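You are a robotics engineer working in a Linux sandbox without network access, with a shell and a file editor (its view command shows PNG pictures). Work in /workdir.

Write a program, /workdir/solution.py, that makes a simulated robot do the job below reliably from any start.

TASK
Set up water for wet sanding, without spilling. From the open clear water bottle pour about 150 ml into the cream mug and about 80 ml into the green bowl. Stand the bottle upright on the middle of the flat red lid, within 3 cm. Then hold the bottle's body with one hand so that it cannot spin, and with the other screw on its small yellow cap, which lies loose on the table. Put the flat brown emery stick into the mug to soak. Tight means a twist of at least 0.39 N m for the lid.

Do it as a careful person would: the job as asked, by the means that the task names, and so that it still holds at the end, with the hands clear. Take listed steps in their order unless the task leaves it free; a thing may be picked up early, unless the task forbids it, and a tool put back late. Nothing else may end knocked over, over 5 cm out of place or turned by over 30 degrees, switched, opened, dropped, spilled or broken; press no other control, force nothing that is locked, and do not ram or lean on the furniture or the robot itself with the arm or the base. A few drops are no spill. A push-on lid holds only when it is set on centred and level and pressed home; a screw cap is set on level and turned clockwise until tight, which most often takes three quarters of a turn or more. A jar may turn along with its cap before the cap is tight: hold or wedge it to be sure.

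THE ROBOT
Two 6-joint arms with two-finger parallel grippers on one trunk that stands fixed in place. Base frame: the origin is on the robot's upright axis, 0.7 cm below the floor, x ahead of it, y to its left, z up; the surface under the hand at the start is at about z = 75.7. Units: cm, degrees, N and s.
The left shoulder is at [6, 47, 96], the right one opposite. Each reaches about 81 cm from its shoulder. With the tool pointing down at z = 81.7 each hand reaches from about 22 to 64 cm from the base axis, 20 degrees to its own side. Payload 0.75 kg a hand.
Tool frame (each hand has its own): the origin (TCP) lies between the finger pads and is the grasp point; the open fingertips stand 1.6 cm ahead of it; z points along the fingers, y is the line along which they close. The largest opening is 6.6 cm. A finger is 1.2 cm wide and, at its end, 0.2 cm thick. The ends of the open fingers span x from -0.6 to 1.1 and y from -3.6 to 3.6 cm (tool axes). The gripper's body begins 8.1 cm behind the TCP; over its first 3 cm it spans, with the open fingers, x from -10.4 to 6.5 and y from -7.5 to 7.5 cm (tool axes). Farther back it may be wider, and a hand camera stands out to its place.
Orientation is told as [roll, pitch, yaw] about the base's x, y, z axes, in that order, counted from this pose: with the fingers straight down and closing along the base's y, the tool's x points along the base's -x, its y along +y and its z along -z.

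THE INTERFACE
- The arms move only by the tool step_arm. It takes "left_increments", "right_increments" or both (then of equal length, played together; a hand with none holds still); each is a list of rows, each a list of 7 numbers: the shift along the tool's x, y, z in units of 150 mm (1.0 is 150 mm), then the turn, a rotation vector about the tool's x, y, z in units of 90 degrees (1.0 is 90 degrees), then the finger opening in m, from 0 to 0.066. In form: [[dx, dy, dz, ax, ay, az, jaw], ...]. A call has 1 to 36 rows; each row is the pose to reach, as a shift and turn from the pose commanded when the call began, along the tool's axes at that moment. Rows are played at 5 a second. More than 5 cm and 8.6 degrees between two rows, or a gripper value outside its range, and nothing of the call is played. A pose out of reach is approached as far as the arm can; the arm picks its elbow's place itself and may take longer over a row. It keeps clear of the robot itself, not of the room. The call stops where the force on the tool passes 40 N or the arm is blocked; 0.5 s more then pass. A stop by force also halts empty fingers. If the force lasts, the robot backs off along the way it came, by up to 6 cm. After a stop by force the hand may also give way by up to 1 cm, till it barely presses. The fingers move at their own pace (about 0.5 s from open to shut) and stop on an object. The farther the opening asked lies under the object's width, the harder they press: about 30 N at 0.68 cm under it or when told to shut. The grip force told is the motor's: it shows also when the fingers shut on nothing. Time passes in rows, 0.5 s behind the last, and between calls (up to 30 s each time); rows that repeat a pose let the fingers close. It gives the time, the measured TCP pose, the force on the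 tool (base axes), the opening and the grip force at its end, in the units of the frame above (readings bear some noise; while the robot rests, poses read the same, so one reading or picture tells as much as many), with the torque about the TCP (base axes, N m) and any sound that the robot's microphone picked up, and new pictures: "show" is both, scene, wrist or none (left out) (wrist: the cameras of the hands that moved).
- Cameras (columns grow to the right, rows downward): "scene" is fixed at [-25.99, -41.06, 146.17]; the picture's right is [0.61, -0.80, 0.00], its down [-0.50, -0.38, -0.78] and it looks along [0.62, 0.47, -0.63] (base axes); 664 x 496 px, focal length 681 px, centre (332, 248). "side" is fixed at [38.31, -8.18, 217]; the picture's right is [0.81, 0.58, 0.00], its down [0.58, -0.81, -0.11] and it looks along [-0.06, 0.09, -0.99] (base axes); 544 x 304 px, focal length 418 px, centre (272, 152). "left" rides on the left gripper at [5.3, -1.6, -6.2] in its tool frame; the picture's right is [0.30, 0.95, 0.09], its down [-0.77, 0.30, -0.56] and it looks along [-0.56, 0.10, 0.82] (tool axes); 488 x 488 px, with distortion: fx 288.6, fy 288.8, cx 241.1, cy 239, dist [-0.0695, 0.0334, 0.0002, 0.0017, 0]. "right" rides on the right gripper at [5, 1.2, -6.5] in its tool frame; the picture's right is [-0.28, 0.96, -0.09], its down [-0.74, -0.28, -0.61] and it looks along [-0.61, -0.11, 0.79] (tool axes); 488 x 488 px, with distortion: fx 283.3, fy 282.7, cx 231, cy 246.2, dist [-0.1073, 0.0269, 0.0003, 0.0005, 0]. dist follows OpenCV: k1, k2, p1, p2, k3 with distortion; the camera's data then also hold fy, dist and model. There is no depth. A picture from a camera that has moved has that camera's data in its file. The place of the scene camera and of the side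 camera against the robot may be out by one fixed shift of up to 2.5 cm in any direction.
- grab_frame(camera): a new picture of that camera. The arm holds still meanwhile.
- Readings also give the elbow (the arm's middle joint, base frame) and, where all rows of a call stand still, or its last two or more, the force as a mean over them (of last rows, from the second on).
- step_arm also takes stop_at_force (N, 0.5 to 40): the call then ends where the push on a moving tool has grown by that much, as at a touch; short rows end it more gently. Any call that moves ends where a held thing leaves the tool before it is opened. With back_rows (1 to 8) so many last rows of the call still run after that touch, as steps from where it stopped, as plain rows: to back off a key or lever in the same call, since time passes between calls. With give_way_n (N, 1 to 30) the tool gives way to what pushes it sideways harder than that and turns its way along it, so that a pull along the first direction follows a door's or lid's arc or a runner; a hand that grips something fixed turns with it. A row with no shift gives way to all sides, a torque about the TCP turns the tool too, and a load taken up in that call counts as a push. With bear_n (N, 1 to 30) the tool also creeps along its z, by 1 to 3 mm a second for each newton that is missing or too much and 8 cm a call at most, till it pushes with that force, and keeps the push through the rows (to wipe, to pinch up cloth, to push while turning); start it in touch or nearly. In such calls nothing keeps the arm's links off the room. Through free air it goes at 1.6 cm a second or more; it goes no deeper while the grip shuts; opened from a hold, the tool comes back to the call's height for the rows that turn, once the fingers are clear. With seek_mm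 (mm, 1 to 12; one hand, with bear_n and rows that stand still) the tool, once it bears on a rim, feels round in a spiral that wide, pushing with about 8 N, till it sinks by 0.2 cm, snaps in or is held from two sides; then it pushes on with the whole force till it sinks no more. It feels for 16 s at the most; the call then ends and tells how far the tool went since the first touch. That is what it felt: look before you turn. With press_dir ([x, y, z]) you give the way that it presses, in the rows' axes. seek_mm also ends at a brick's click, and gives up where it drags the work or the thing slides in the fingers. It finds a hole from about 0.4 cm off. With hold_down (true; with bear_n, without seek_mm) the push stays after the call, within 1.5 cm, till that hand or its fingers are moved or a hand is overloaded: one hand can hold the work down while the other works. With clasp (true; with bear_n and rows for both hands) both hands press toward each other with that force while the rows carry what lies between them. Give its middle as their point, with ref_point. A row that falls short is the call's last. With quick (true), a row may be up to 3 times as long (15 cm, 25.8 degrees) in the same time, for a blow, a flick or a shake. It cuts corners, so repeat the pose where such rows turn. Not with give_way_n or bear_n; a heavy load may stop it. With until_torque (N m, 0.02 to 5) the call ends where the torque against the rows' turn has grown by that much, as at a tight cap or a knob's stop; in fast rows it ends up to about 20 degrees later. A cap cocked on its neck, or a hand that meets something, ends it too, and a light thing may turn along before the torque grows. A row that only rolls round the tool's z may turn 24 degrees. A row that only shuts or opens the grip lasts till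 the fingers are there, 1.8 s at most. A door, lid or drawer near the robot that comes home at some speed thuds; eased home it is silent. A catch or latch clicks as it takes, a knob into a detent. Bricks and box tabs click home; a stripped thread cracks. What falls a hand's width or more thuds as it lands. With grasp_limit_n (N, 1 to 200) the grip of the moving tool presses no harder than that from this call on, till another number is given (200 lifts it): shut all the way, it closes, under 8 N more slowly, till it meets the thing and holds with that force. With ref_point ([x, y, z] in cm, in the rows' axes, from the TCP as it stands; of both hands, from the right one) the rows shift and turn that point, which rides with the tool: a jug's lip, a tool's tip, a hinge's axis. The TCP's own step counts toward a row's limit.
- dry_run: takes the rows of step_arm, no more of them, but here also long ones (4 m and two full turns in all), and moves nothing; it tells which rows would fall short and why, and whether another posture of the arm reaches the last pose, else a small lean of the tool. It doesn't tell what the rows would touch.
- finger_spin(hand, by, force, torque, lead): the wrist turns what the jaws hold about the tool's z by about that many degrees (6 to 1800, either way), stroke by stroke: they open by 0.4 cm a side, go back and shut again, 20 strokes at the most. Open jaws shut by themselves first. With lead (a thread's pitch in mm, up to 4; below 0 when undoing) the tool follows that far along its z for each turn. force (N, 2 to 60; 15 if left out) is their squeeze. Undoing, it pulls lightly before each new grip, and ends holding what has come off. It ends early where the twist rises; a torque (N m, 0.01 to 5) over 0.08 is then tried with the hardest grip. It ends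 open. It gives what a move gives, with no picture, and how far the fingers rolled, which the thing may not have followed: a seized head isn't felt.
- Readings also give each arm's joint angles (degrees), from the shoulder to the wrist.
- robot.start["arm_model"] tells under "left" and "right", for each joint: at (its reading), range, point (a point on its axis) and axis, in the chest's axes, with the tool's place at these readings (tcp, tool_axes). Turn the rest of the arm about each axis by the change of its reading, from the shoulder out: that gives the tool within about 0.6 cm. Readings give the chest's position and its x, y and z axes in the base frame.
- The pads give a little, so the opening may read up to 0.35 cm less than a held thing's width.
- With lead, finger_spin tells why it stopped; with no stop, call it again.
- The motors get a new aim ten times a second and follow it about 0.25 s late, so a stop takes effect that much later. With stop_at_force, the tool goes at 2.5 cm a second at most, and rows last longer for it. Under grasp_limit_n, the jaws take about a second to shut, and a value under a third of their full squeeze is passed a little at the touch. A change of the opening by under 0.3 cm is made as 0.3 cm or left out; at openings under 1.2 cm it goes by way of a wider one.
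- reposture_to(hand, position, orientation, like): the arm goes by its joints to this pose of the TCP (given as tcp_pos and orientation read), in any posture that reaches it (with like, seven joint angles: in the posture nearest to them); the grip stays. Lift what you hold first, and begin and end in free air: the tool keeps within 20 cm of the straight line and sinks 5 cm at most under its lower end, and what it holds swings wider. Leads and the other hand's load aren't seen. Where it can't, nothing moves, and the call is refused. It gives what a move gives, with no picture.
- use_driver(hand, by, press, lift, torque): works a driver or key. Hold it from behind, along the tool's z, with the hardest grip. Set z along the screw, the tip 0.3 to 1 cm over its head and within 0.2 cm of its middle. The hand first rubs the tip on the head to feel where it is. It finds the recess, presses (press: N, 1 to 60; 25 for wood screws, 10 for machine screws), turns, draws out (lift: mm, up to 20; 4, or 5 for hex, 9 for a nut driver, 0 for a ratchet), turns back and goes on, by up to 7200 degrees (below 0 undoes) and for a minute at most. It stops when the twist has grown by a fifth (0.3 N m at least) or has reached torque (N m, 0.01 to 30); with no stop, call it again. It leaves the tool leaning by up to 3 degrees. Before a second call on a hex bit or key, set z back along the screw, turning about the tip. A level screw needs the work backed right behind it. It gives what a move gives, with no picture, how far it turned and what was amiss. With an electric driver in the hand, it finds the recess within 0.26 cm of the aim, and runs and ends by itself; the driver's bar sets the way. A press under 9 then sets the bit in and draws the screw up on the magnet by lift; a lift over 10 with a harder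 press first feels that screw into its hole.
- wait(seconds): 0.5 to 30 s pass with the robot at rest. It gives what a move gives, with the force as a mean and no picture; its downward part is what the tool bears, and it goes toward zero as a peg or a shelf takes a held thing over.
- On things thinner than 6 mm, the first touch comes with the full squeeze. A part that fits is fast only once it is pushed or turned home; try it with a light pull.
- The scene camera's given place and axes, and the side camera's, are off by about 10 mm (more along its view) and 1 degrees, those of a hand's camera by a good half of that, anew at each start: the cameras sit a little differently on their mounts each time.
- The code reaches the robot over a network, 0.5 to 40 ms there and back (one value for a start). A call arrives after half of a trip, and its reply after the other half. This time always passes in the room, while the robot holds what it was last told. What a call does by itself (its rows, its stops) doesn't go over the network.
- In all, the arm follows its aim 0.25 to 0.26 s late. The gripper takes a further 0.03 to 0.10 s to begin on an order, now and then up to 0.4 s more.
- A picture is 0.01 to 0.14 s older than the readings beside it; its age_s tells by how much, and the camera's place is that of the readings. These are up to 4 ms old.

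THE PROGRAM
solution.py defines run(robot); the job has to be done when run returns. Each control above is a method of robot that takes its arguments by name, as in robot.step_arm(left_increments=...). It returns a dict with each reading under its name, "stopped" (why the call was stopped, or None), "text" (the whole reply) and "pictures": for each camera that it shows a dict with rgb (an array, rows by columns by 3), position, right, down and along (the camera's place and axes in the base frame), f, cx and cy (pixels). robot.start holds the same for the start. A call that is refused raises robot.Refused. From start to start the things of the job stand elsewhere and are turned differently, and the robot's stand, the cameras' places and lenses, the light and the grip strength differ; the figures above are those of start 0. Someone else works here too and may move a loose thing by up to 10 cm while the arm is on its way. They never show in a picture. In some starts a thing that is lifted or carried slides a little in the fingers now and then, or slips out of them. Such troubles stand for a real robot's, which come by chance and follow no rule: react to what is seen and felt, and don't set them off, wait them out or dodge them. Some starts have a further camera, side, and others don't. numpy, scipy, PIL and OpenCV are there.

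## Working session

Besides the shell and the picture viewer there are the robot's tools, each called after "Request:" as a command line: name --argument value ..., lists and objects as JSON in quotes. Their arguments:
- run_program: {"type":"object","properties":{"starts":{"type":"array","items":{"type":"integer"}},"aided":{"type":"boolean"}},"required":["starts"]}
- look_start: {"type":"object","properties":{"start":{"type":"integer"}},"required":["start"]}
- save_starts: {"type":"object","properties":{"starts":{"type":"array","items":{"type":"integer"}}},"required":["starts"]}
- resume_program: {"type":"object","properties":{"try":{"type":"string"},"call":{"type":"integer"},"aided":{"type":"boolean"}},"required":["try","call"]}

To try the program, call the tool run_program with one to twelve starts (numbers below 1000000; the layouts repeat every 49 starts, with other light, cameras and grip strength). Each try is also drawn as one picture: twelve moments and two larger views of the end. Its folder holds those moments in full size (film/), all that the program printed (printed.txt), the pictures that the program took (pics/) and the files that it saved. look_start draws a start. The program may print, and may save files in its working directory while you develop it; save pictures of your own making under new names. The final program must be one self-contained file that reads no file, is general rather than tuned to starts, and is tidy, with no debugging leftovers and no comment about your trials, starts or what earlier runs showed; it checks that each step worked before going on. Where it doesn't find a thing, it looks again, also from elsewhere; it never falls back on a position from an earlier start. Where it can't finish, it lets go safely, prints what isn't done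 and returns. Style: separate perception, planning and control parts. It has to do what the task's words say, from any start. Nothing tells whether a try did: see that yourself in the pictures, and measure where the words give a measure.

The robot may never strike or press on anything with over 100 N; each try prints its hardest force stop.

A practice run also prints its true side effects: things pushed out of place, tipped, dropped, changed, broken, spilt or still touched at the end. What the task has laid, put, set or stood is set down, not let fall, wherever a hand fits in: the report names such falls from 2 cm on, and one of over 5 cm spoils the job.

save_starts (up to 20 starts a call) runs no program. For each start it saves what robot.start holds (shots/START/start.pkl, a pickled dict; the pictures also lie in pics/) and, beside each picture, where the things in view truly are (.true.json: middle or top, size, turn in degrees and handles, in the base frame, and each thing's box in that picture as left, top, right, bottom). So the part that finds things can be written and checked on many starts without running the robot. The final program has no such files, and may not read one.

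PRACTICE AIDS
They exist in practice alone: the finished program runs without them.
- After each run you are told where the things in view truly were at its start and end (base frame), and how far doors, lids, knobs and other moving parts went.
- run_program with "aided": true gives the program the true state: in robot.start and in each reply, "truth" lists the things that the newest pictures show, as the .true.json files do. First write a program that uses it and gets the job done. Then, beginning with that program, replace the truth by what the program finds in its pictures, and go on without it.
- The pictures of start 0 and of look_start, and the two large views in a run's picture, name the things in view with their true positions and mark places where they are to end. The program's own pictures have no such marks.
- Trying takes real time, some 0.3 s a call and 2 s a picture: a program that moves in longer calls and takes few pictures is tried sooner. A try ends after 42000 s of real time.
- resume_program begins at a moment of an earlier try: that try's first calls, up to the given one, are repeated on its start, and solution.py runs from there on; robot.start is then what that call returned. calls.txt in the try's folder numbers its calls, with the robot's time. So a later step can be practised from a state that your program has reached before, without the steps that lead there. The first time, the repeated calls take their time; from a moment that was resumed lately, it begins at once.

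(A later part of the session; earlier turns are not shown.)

Request:
run_program --starts '[0,1,7,10]' --aided true

```text
start 0: the program ran to its end; ended at 101 s after 39 calls; force stops 0; side effects: water bottle is still touched; picture: runs/012_start0/film.png
truly, at the start (base frame, cm): water bottle middle [39.0, -1.1, 86.4], turned -104.0 degrees; mug middle [36.8, 25.7, 80.5], turned 101.0 degrees; bowl middle [43.7, -20.9, 78.0], turned 14.0 degrees; lid middle [25.9, -11.2, 77.6], turned 84.0 degrees; emery stick middle [28.9, -26.6, 76.2], turned -163.0 degrees; lid middle [28.0, 0.2, 76.4], turned 97.0 degrees; springless cord lock middle [51.7, 16.2, 76.3], turned 58.0 degrees; cord lock button middle [52.3, 17.1, 76.3], slid to -0.0 (shut 0.0, open 0.4); cord lock button middle [53.1, 12.4, 76.3], slid to -0.0 (shut 0.0, open 0.4); blocked cord lock middle [53.8, 11.5, 76.3], turned -144.0 degrees; cord lock button middle [54.2, 9.5, 76.3], slid to -0.0 (shut 0.0, open 0.4); cord lock middle [53.2, 2.7, 76.3], turned 34.0 degrees; blocked cord lock middle [54.1, 6.0, 76.3], turned 143.0 degrees; cord lock button middle [54.8, 6.9, 76.3], slid to -0.0 (shut 0.0, open 0.4); cord lock middle [55.1, 8.8, 76.3], turned -129.0 degrees; cord lock button middle [56.8, 4.9, 76.3], slid to -0.0 (shut 0.0, open 0.4)
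truly, at the end (base frame, cm): water bottle middle [38.9, -1.0, 91.9], turned -104.0 degrees; mug middle [36.8, 25.7, 80.5], turned 101.0 degrees; bowl middle [43.7, -20.9, 78.0], turned 14.0 degrees; lid middle [25.9, -11.2, 77.6], turned 84.0 degrees; emery stick middle [28.9, -26.6, 76.2], turned -163.0 degrees; lid middle [28.0, 0.2, 76.4], turned 97.0 degrees; cord lock button middle [52.3, 2.1, 76.3], slid to -0.0 (shut 0.0, open 0.4); cord lock middle [53.2, 2.7, 76.3], turned 34.0 degrees; cord lock middle [57.9, 4.8, 76.3], turned -94.0 degrees; cord lock button middle [59.0, -2.4, 76.3], slid to -0.0 (shut 0.0, open 0.4); springless cord lock middle [59.9, -1.7, 76.3], turned -55.0 degrees; cord lock button middle [60.1, 0.5, 76.3], slid to -0.0 (shut 0.0, open 0.4); cord lock middle [61.0, 1.3, 76.3], turned -47.0 degrees; cord lock middle [60.1, 6.0, 76.3], turned -167.0 degrees; cord lock middle [62.3, -10.4, 76.3], turned 176.0 degrees; cord lock middle [64.8, 7.4, 76.3], turned -176.0 degrees
truly, parts that move: cord lock button slides from 0 (shut) to 4 (open) mm: -0 at the start, -0 to -0 on the way, -0 at the end
-0.1 -2.7 -0.2  0.4  0.2  0.1] F=[3.0, -3.7, -14.2] jaw=5.59 18.0 
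[38 t=101]  take(bottle, .) -> (left,Plan(2.5 left #183 [  66.   31.  119. -110.   71. -108.]))  
[39 t=101] l travel([  67.5   36.7  107.5  -93.4   67.8 -158.4]) RAISED Failed('no clear way for the left arm')
Traceback (most recent call last):
  File "solution.py", line 1462, in run
    try: main(SPY)
         ~~~~^^^^^
  File "solution.py", line 1471, in main
    arm.other.park(); arm.travel(plan.joints[0]); say('pour',[c[plan.index] for c in POUR_CHOICES],plan.joints.round())
                      ~~~~~~~~~~^^^^^^^^^^^^^^^^
  File "solution.py", line 1430, in f
    try: r=g(self,*a,**k)
           ~^^^^^^^^^^^^^
  File "solution.py", line 1187, in travel
    corners = route(self, Room(self.world, [self.load, self.other.load], self.other), goal)
  File "solution.py", line 907, in route
    raise Failed(f"no clear way for the {limb.side} arm")
<run_path>.Failed: no clear way for the left arm

REAL 99 CPU 10 SIM 101.4

start 1: the program ran to its end; ended at 223 s after 103 calls; force stops 0; side effects: none; picture: runs/012_start1/film.png
truly, at the start (base frame, cm): water bottle middle [40.0, 5.5, 84.9], turned -105.0 degrees; mug middle [23.7, 19.5, 79.0], turned 159.0 degrees; bowl middle [45.5, -18.0, 76.5], turned 23.0 degrees; lid middle [27.9, -5.9, 76.1], turned 97.0 degrees; emery stick middle [27.9, -26.4, 74.7], turned 9.0 degrees; lid middle [27.6, 6.4, 74.9], turned 84.0 degrees; cord lock button middle [51.0, 11.7, 74.8], slid to -0.0 (shut 0.0, open 0.4); cord lock middle [51.9, 12.5, 74.8], turned 43.0 degrees; springless cord lock middle [48.3, 25.5, 74.8], turned 67.0 degrees; cord lock button middle [50.3, 22.1, 74.8], slid to -0.0 (shut 0.0, open 0.4); blocked cord lock middle [52.3, 15.9, 74.8], turned 152.0 degrees; blocked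 cord lock middle [51.1, 21.3, 74.8], turned -135.0 degrees; cord lock button middle [51.8, 19.4, 74.8], slid to -0.0 (shut 0.0, open 0.4); cord lock button middle [52.8, 16.9, 74.8], slid to -0.0 (shut 0.0, open 0.4)
truly, at the end (base frame, cm): water bottle middle [28.2, -5.9, 87.1], turned -88.0 degrees; mug middle [23.7, 19.5, 79.0], turned 159.0 degrees; bowl middle [45.5, -18.0, 76.5], turned 23.0 degrees; lid middle [27.9, -5.9, 76.0], turned 97.0 degrees; emery stick middle [27.7, -26.6, 74.7], turned 7.0 degrees; lid middle [27.6, 6.4, 74.9], turned 84.0 degrees; bowl middle [61.8, -9.4, 76.5], turned 93.0 degrees
truly, parts that move: cord lock button slides from 0 (shut) to 4 (open) mm: -0 at the start, -0 to -0 on the way, -0 at the end

  File "solution.py", line 1430, in f
    try: r=g(self,*a,**k)
           ~^^^^^^^^^^^^^
  File "solution.py", line 1334, in pick_up
    arm.line(shifted(arm.tool, 7 * EZ), pace=1.0)
    ~~~~~~~~^^^^^^^^^^^^^^^^^^^^^^^^^^^^^^^^^^^^^
  File "solution.py", line 1430, in f
    try: r=g(self,*a,**k)
           ~^^^^^^^^^^^^^
  File "solution.py", line 1175, in line
    self.glide(self.follow(through([self.tool, self.tool, *tools], 1.0, 3.0)), pace, learn)
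    ~~~~~~~~~~^^^^^^^^^^^^^^^^^^^^^^^^^^^^^^^^^^^^^^^^^^^^^^^^^^^^^^^^^^^^^^^^^^^^^^^^^^^^^
  File "solution.py", line 1165, in glide
    self.play(np.stack([np.interp(times, done, angles) for angles in path.T], axis=1), learn)
    ~~~~~~~~~^^^^^^^^^^^^^^^^^^^^^^^^^^^^^^^^^^^^^^^^^^^^^^^^^^^^^^^^^^^^^^^^^^^^^^^^^^^^^^^^
  File "solution.py", line 1147, in play
    raise Stopped(stopped)
<run_path>.Stopped: stopped in row 6 (right hand): the held thing left the tool; the commanded pose is now the measured one

REAL 247 CPU 12 SIM 222.9

start 7: the program ran to its end; ended at 128 s after 58 calls; force stops 0; side effects: water bottle tipped; water bottle is still touched; picture: runs/012_start7/film.png
truly, at the start (base frame, cm): water bottle middle [40.7, 9.5, 85.8], turned 50.0 degrees; mug middle [40.1, 22.4, 79.9], turned 138.0 degrees; bowl middle [45.8, -8.3, 77.4], turned 100.0 degrees; lid middle [28.4, -1.8, 77.0], turned 95.0 degrees; emery stick middle [31.8, -19.2, 75.6], turned 134.0 degrees; lid middle [29.1, 9.7, 75.8], turned 142.0 degrees; cord lock button middle [51.6, 16.5, 75.7], slid to -0.0 (shut 0.0, open 0.4); cord lock middle [52.4, 17.3, 75.7], turned 46.0 degrees; blocked cord lock middle [52.6, 20.8, 75.7], turned 155.0 degrees; springless cord lock middle [48.3, 30.2, 75.7], turned 70.0 degrees; cord lock button middle [52.0, 24.2, 75.7], slid to -0.0 (shut 0.0, open 0.4); blocked cord lock middle [51.2, 26.1, 75.7], turned -133.0 degrees; cord lock middle [53.0, 23.7, 75.7], turned -118.0 degrees; cord lock button middle [55.5, 20.2, 75.7], slid to -0.0 (shut 0.0, open 0.4); cord lock middle [56.6, 20.4, 75.7], turned -83.0 degrees; cord lock button middle [54.4, 28.1, 75.7], slid to -0.0 (shut 0.0, open 0.4)
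truly, at the end (base frame, cm): water bottle middle [47.9, 10.0, 85.8], turned 46.0 degrees; mug middle [40.1, 22.4, 79.9], turned 138.0 degrees; bowl middle [45.8, -8.3, 77.4], turned 100.0 degrees; lid middle [28.4, -1.8, 77.0], turned 95.0 degrees; emery stick middle [31.8, -19.2, 75.6], turned 134.0 degrees; cord lock button middle [51.6, 16.5, 75.7], slid to -0.0 (shut 0.0, open 0.4); cord lock middle [52.4, 17.3, 75.7], turned 46.0 degrees; cord lock button middle [59.1, 13.5, 75.7], slid to -0.0 (shut 0.0, open 0.4); blocked cord lock middle [52.6, 20.8, 75.7], turned 155.0 degrees; springless cord lock middle [59.8, 14.3, 75.7], turned -43.0 degrees; cord lock middle [56.6, 20.4, 75.7], turned -83.0 degrees; cord lock middle [60.3, 17.5, 75.7], turned -36.0 degrees; cord lock middle [53.0, 23.7, 75.7], turned -118.0 degrees; cord lock middle [58.5, 21.9, 75.7], turned -156.0 degrees; cord lock middle [63.9, 6.3, 75.7], turned -173.0 degrees; blocked cord lock middle [51.2, 26.1, 75.7], turned -133.0 degrees
truly, parts that move: cord lock button slides from 0 (shut) to 4 (open) mm: -0 at the start, -0 to -0 on the way, -0 at the end
e, .) -> (left,Plan(2.3 left #445 [  59.   54.   74.   78.  -54. -161.]))  
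[58 t=128] r travel([  10.   -35.   115.   -39.5   30.5 -145.1]) RAISED Failed('the right arm is held up on its way')
Traceback (most recent call last):
  File "solution.py", line 1462, in run
    try: main(SPY)
         ~~~~^^^^^
  File "solution.py", line 1471, in main
    arm.other.park(); arm.travel(plan.joints[0]); say('pour',[c[plan.index] for c in POUR_CHOICES],plan.joints.round())
    ~~~~~~~~~~~~~~^^
  File "solution.py", line 1198, in park
    self.travel(np.r_[PARKED[:3], np.clip(self.joints[3:], [-170, -40, -170], [170, 40, 170])])
    ~~~~~~~~~~~^^^^^^^^^^^^^^^^^^^^^^^^^^^^^^^^^^^^^^^^^^^^^^^^^^^^^^^^^^^^^^^^^^^^^^^^^^^^^^^^
  File "solution.py", line 1430, in f
    try: r=g(self,*a,**k)
           ~^^^^^^^^^^^^^
  File "solution.py", line 1194, in travel
    raise Failed(f"the {self.side} arm is held up on its way")
<run_path>.Failed: the right arm is held up on its way

REAL 143 CPU 9 SIM 128.1

start 10: the program ran to its end; ended at 229 s after 125 calls; force stops 0; side effects: water bottle/cap is still touched; picture: runs/012_start10/film.png
truly, at the start (base frame, cm): water bottle middle [54.2, 37.5, 86.6], turned -57.0 degrees; mug middle [52.3, 49.2, 80.7], turned -139.0 degrees; bowl middle [63.8, 11.3, 78.2], turned 103.0 degrees; lid middle [44.2, 20.9, 77.8], turned 90.0 degrees; emery stick middle [43.6, 2.5, 76.5], turned 83.0 degrees; lid middle [44.4, 33.1, 76.6], turned 79.0 degrees
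truly, at the end (base frame, cm): water bottle middle [43.4, 20.6, 88.9], turned -101.0 degrees; mug middle [52.3, 49.2, 80.7], turned -139.0 degrees; bowl middle [63.8, 11.3, 78.2], turned 103.0 degrees; lid middle [44.0, 21.1, 77.8], turned 90.0 degrees; emery stick middle [54.4, 48.7, 83.8], turned 105.0 degrees; lid middle [43.4, 21.6, 102.1], turned 79.0 degrees; cord lock middle [68.1, 39.1, 76.5], turned 44.0 degrees; blocked cord lock middle [68.5, 42.5, 76.5], turned 153.0 degrees; bowl middle [78.2, 17.3, 78.2], turned 93.0 degrees; cord lock middle [69.0, 45.5, 76.5], turned -120.0 degrees; springless cord lock middle [75.5, 35.8, 76.5], turned -45.0 degrees; blocked cord lock middle [67.3, 47.9, 76.5], turned -135.0 degrees; cord lock middle [72.4, 42.0, 76.5], turned -85.0 degrees
truly, parts that move: cord lock button slides from 0 (shut) to 4 (open) mm: -0 at the start, -0 to -0 on the way, -0 at the end
e lid [ 0.1  0.1 -1.1] le6sc7si5; bowl [-0.1  0.5 -0.2] sc9si6; mug [-0.4  0.2 -0.1] sc7; cap [  1.2   9.8 -31.3] ; bottle [ 0.   0.3 -0.2] le8sc8si5; stick [-10.9 -45.9  -0.8] ; slack [-0.01  0.   -0.08  0.18  0.19  0.08] 
[122 t=228] l line([ 43.2  22.3 103.3]) -> None err=[0.06 0.04 0.13] [-0.  -0.2 -0.1] q=[ 26.   8.  87.  18.  73. 124.] sag=[ 0.1 -1.5  0.1  0.2 -0.1 -0.1] F=[2.1, 0.4, 6.9] jaw=3.07 12.7 
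[125 t=228]  glance(left, bottle) -> True lid [ 0.1  0.2 -1.1] le5sc8si5; bowl [-0.1  0.5 -0.2] sc9si7; mug [-0.4  0.2 -0.1] sc7si5; cap [  0.9  11.7 -25.6] ; bottle [-0.   0.3 -0.2] le6sc8; stick [-10.8 -45.9  -0.9] ; slack [ 0.01 -0.01 -0.05  0.12  0.08  0.03] 
[125 t=228] {'name': 'lid', 'centre': [43.4, 21.6, 102.1], 'size': [3.2, 3.2, 1.3], 'yaw': 79.0, 'tilt': 0, 'foot_top_z': [101.5, 102.8]} [ 43.3   21.98 101.63] {'name': 'water bottle', 'centre': [43.4, 20.6, 88.9], 'size': [6.4, 6.4, 21.3], 'yaw': -101.0, 'tilt': 0, 'foot_top_z': [78.3, 99.6]}
REAL 260 CPU 12 SIM 228.5
```

```bash
cd /workdir/runs && cut -c1-250 012_start7/printed.txt | head -52
```

```text
[0 t=0]  survey()
[1 t=5]  r travel([ 10.  -35.  115.    0.   40.   60.3]) -> None dq=[-0.2 -0.6  0.2  0.3 -0.1 -0.1] q=[ 10. -36. 115.   0.  40.  60.] sag=[ 0.2 -0.1 -0.4 -0.2  0.1  0.1] F=[10.0, 1.4, 9.6] jaw=6.6 0.0 
[2 t=7]  l travel([69.4 -5.3 97.1 -8.1 78.9 58.7]) -> None dq=[-0.   0.3 -0.5  0.   0.5 -0.1] q=[69. -5. 97. -8. 79. 59.] sag=[ 0.  -1.   0.3 -0.  -0.3  0.1] F=[6.8, -15.4, 5.7] jaw=6.6 0.0 
[4 t=13]  l travel([ 23.   17.7  72.3  23.5  80.9 156.6]) -> None dq=[ 0.   0.5  0.1 -0.3 -0.   0.3] q=[ 23.  18.  72.  23.  81. 157.] sag=[-0.  -1.5  0.1  0.2 -0.3 -0.1] F=[21.0, -8.9, 4.8] jaw=6.6 0.1 
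[6 t=20]  l travel([ 81.1  15.4  74.3 -23.   74.9 129.3]) -> None dq=[-0.1 -0.8  0.5  0.3  0.1 -0.2] q=[ 81.  15.  75. -23.  75. 129.] sag=[ 0.1 -0.7 -0.4  0.  -0.3  0. ] F=[-2.0, 16.4, -5.6] jaw=6.6 0.2 
[8 t=27]  l travel([  46.2   10.6   77.8    0.1   79.2 -101.3]) -> None dq=[ 0.2  0.4 -0.1 -0.4 -0.3 -0.1] q=[  46.   11.   78.   -0.   79. -101.] sag=[-0.  -1.1 -0.2  0.2 -0.1  0.1] F=[14.3, -15.5, 5.6] jaw=6.6 0.0 
[10 t=30]  l travel([ 106.    -7.8   78.4  -52.    97.4 -112.1]) -> None dq=[ 0.1 -0.8  0.4  0.2 -0.1  0.5] q=[ 106.   -9.   79.  -52.   97. -112.] sag=[-0.1 -0.3 -0.7  0.1 -0.  -0.2] F=[-3.5, -14.1, 10.0] jaw=6.6 0.0 
[12 t=35]  l travel([  10.   -35.   115.   -51.8   40.  -111.6]) -> None dq=[-0.5 -0.4 -0.5  1.1  0.  -0.7] q=[  10.  -35.  114.  -51.   40. -112.] sag=[ 0.4  0.1 -0.2 -0.5 -0.   0.2] F=[10.2, -5.3, 8.0] jaw=6.6 0.1 
[13 t=39]  r travel([51.9 16.7 77.9 30.  65.5 34.2]) -> None dq=[-0.   1.  -0.1 -0.1  0.3 -0. ] q=[52. 18. 78. 30. 66. 34.] sag=[ 0.2 -1.1 -0.3 -0.1 -0.1  0.1] F=[-10.9, -14.9, -5.5] jaw=6.6 0.2 
[15 t=44]  r travel([ 33.5  18.5  82.7  43.2  56.6 119.3]) -> None dq=[ 0.3 -0.  -0.4 -0.3  0.3  0.1] q=[ 34.  18.  82.  43.  57. 119.] sag=[-0.  -1.1  0.1  0.1 -0.3  0.1] F=[2.8, 2.3, 7.0] jaw=6.6 0.0 
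[18 t=54]  r travel([ 89.6   9.5  71.8 -35.6 101.2 -53.4]) -> None dq=[ 0.2 -0.3  0.7 -0.  -0.3  0.3] q=[ 90.   9.  72. -36. 101. -53.] sag=[-0.3 -0.7 -0.6  0.1 -0.1 -0.2] F=[1.0, 2.4, -7.2] jaw=6.6 0.1 
[20 t=57]  r travel([ 16.7  18.5  64.1  24.3 110.8 -66. ]) -> None dq=[-0.4  0.1  0.3 -0.1 -0.5 -0.5] q=[ 16.  19.  64.  24. 110. -66.] sag=[ 0.1 -0.8 -0.9  0.2  0.2  0.1] F=[-20.2, -5.5, -11.5] jaw=6.6 0.0 
[22 t=64]  r travel([ 143.   -13.1  108.9  -64.   109.7 -112.7]) -> None dq=[ 0.5 -0.5 -0.7  0.3  0.5  0.5] q=[ 144.  -14.  108.  -64.  110. -112.] sag=[-0.4 -0.3 -0.2  0.  -0.  -0.2] F=[-9.4, 9.0, 4.6] jaw=6.6 0.0 
[24 t=69]  r travel([  10.   -35.   115.   -63.7   40.  -112.2]) -> None dq=[-0.8 -0.6  0.3  0.5 -0.4 -0.1] q=[   9.  -36.  115.  -63.   40. -112.] sag=[ 0.4  0.3 -0.5 -0.3  0.2 -0.1] F=[9.9, 5.1, 8.5] jaw=6.6 0.0 
[26 t=69]  survey() -> None lid [-0.1  0.2 -1.3] le6ri9sc10si8; bowl [-0.1  0.1 -0.3] le7ri7sc9si9; mug [-0.2  0.2 -0.3] le6ri6sc8si7; cap [-0.   0.1 -0.3] le7ri9sc7si8; bottle [-0.2  0.1 -0.3] le8sc8si8; stick [-0.1  0.1 -0.3] le9ri9sc10si10 cpu 7.2
[26 t=69] [[-0.9  0.   0.5  2.5 -0.7  1.7 -0.1  0.2 -0.1 -0.1 -0.1  0.   0.1  0.1  0.2 -0.5  0.6  0.4]
 [-0.5  0.1  0.2  1.5  0.2  2.4  0.1 -0.2  0.2 -0.  -0.1 -0.   0.4 -0.2 -0.7  0.3  0.5 -0.5]
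 [ 0.   0.   0.   0.   0.   0.   0.   0.   0.   0.   0.   0.  -0.8  1.3  3.2  0.8  0.4  1.1]
 [ 0.   0.   0.   0.   0.   0.   0.   0.   0.   0.   0.   0.  -0.1  0.6  1.3 -0.2 -0.3  0.4]] {'mug': np.float64(140.4011621577769), 'stick': np.float64(313.63637995674037)}
[26 t=69]  take(bottle, .)
[26 t=69]   pick_up(bottle, Plan(2.9 left #1 [ 69.  49.  78. 111. -80. -54.]))
[26 t=69]    reach(left, bottle, [ 0.  0. 10.], Plan(2.9 left #1 [ 69.  49.  78. 111. -80. -54.]))
[28 t=83]    l travel([ 75.6  42.8  74.2 115.3 -89.8 -61. ]) -> None dq=[ 0.5  1.4 -1.  -0.3 -0.4 -0.3] q=[ 76.  44.  73. 115. -90. -61.] sag=[-0.1 -1.3  0.7 -0.4  0.2  0.4] F=[0.0, -2.3, 5.7] jaw=6.6 0.0 
[31 t=83]     glance(left, bottle) -> True lid [-0.1  0.1 -1.2] ri9sc8si8; bowl [-0.1  0.  -0.2] ri7sc7si9; mug [-0.2  0.1 -0.2] ri6le5sc8si7; cap [-0.1 -0.  -0.3] ri9sc7si6; bottle [-0.2 -0.  -0.3] le8sc7si7; stick [-0.2  0.1 -0.2] ri9sc10si10; slac
[32 t=86]    l line([40.5  9.5 91.9]) -> None err=[-0.04  0.39 -0.64] [1.  0.2 0.2] q=[ 69.  43.  76. 113. -86. -62.] sag=[-0.  -1.7 -0.1 -0.3  0.2  0.2] F=[6.6, -19.2, -7.8] jaw=6.6 0.1 
[33 t=86]     glance(left, bottle) -> True lid [-0.1  0.  -1.2] ri9sc8si8; bowl [-0.2 -0.  -0.1] ri7sc7si9; mug [-0.3  0.  -0.1] ri6sc8si7le4; cap [-0.1 -0.1 -0.2] ri9sc7si6; bottle [-0.2 -0.  -0.2] le8; stick [-0.2 -0.  -0.1] ri9sc10si10; slack [ 0.
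[34 t=88]    l line([40.5  9.5 92. ]) -> None err=[ 0.15 -0.08  0.49] [-0.5 -0.5 -0.3] q=[ 69.  43.  73. 114. -88. -63.] sag=[ 0.1 -1.1 -0.1 -0.1  0.1  0.1] F=[-6.4, 19.3, 3.2] jaw=6.6 0.1 
[35 t=89]    l line([40.5  9.5 92. ]) -> None err=[ 0.14 -0.06  0.16] [-0.3 -0.4 -0.2] q=[ 69.  43.  73. 114. -88. -63.] sag=[ 0.1 -1.  -0.1  0.1 -0.1  0. ] F=[-3.2, 10.6, 2.8] jaw=6.6 0.1 
[36 t=90]    l line([40.5  9.5 92. ]) -> None err=[-0.1  -0.   -0.15] [0.2 0.4 0.3] q=[ 69.  44.  73. 114. -88. -63.] sag=[ 0.1 -1.3  0.3 -0.1  0.2  0.2] F=[-4.8, 11.2, 2.0] jaw=6.6 0.0 
[37 t=92]    l line([40.5  9.5 92. ]) -> None err=[-0.12  0.12 -0.43] [0.3 0.3 0.1] q=[ 69.  44.  74. 114. -88. -63.] sag=[ 0.1 -1.6 -0.  -0.3  0.1  0.1] F=[6.9, -20.6, -7.3] jaw=6.6 0.1 
[38 t=96]    l line([40.5  9.5 85. ]) -> None err=[ 0.01 -0.15  0.33] [-0.3  0.1 -0. ] q=[ 69.  51.  73. 114. -85. -56.] sag=[ 0.1 -1.3  0.3 -0.4  0.2  0.3] F=[-6.8, 16.2, 5.3] jaw=6.6 0.0 
[39 t=97]    l line([40.5  9.5 85. ]) -> None err=[-0.03  0.05 -0.07] [-0.  -0.  -0.2] q=[ 69.  51.  74. 113. -84. -56.] sag=[ 0.1 -1.2 -0.1 -0.3  0.   0.2] F=[-1.0, 2.8, 3.5] jaw=6.6 0.1 
[39 t=97]    reach(left, bottle, [ 0.  0. 10.], Plan(2.9 left #1 [ 69.  49.  78. 111. -80. -54.])) -> True  
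[40 t=99]    l set_jaw(0, 5) -> None q=[ 69.  51.  74. 113. -84. -56.] sag=[ 0.1 -1.2 -0.1 -0.3  0.   0.2] F=[0.9, -2.3, 4.0] jaw=5.62 17.8 
[40 t=99]    grasp(left, bottle) -> None grip [-0.    0.    9.93] 
[41 t=102]   l line([40.5  9.5 91.9]) -> None err=[-0.06  0.04 -1.08] [ 0.7  0.6 -0.1] q=[ 69.  44.  74. 114. -88. -63.] sag=[ 0.1 -2.3 -0.2 -0.5 -0.2  0.1] F=[2.4, -4.1, -13.1] jaw=5.62 18.1 
[41 t=102]  take(bottle, .) -> (left,Plan(2.1 left #219 [ 61.  42.  98.  73. -68.  58.]))  
[43 t=105] l travel([ 61.2  46.9  82.9  95.6 -64.9   3.6]) -> None dq=[-0.  -1.1  0.3  0.3  0.  -0.5] q=[ 61.  46.  83.  96. -65.   3.] sag=[ 0.1 -1.2 -0.5 -0.7 -0.2  0.3] F=[-1.0, 0.6, 2.0] jaw=5.64 18.8 
[43 t=105] pour [np.int64(120), np.int64(-80)] [[ 61.  47.  83.  96. -65.   4.]
 [ 61.  46.  90.  88. -64.  21.]
 [ 61.  45.  93.  83. -64.  32.]
 [ 61.  44.  95.  78. -65.  44.]
 [ 61.  42.  98.  73. -68.  58.]]
[44 t=106] l line([48.   9.5 85.5]) -> None err=[ 0.04 -0.09 -0.18] [0.2 0.3 0.1] q=[ 61.  47.  82.  96. -65.   3.] sag=[ 0.1 -1.6  0.1 -0.9 -0.1  0.7] F=[-9.1, 15.3, 4.0] jaw=5.64 18.2 
[45 t=108] l line([48.   9.5 85.5]) -> None err=[-0.02  0.04 -0.38] [ 0.3 -0.1 -0.2] q=[ 61.  47.  83.  95. -65.   4.] sag=[ 0.1 -2.  -0.1 -0.6 -0.2  0.4] F=[8.4, -16.0, -12.1] jaw=5.64 19.1 
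[46 t=109] l line([48.   9.5 85.5]) -> None err=[-0.01  0.02 -0.29] [ 0.3 -0.1 -0.3] q=[ 61.  47.  83.  95. -65.   4.] sag=[ 0.1 -2.3 -0.3 -0.3 -0.3  0.2] F=[3.7, -9.1, -13.6] jaw=5.64 18.1 
[46 t=109] Plan(1.4 right #574 [  69.   31.   72.  -37.   29. -148.])
[47 t=114]  TEXT step_arm ['right hand out of reach, approached as far as the arm can: row 24 (row 24: the arm would meet the other arm; short by 1.4 cm and 1.0 degrees)']
[47 t=114] r travel([  69.    31.1   72.   -36.7   29.  -148.3]) -> None dq=[-4.7 -4.4  3.5 -2.8  1.5  3.2] q=[  64.   27.   76.  -40.   30. -145.] sag=[ 2.   2.  -4.   1.4 -0.7 -2. ] F=[-7.7, -19.5, -3.6] jaw=6.6 0.1 
[50 t=114]  glance(right, mug) -> True lid [-0.2  0.  -1.1] ri6sc6; bowl [-0.2 -0.1 -0.1] ri4sc9si9; mug [-0.3  0.   0. ] ri5sc7si6; cap [-0.1 -0.1 -0.1] sc5; bottle [-7.4 -0.6 -1.2] ; stick [-0.2 -0.  -0.1] sc9si10; slack [-0.06 -0.03  0.02 -0.   -0
[53 t=114]  glance(left, mug) -> False lid [-0.2  0.  -1.1] ri6sc6; bowl [-0.2 -0.1 -0.1] ri4sc9si9; mug [-0.3 -0.   0. ] sc7si6; cap [-0.1 -0.1 -0.1] ; bottle [-7.4 -0.6 -1.2] ; stick [-0.2 -0.1 -0.1] sc9si10; slack [0. 0. 0. 0. 0. 0.] 
[53 t=114] held [47.72 10.08 85.64] 54.75910021878831 {'name': 'water bottle', 'centre': [47.9, 10.0, 85.8], 'size': [6.4, 6.4, 21.3], 'yaw': 46.0, 'tilt': 55, 'foot_top_z': [76.2, 95.4]}
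```

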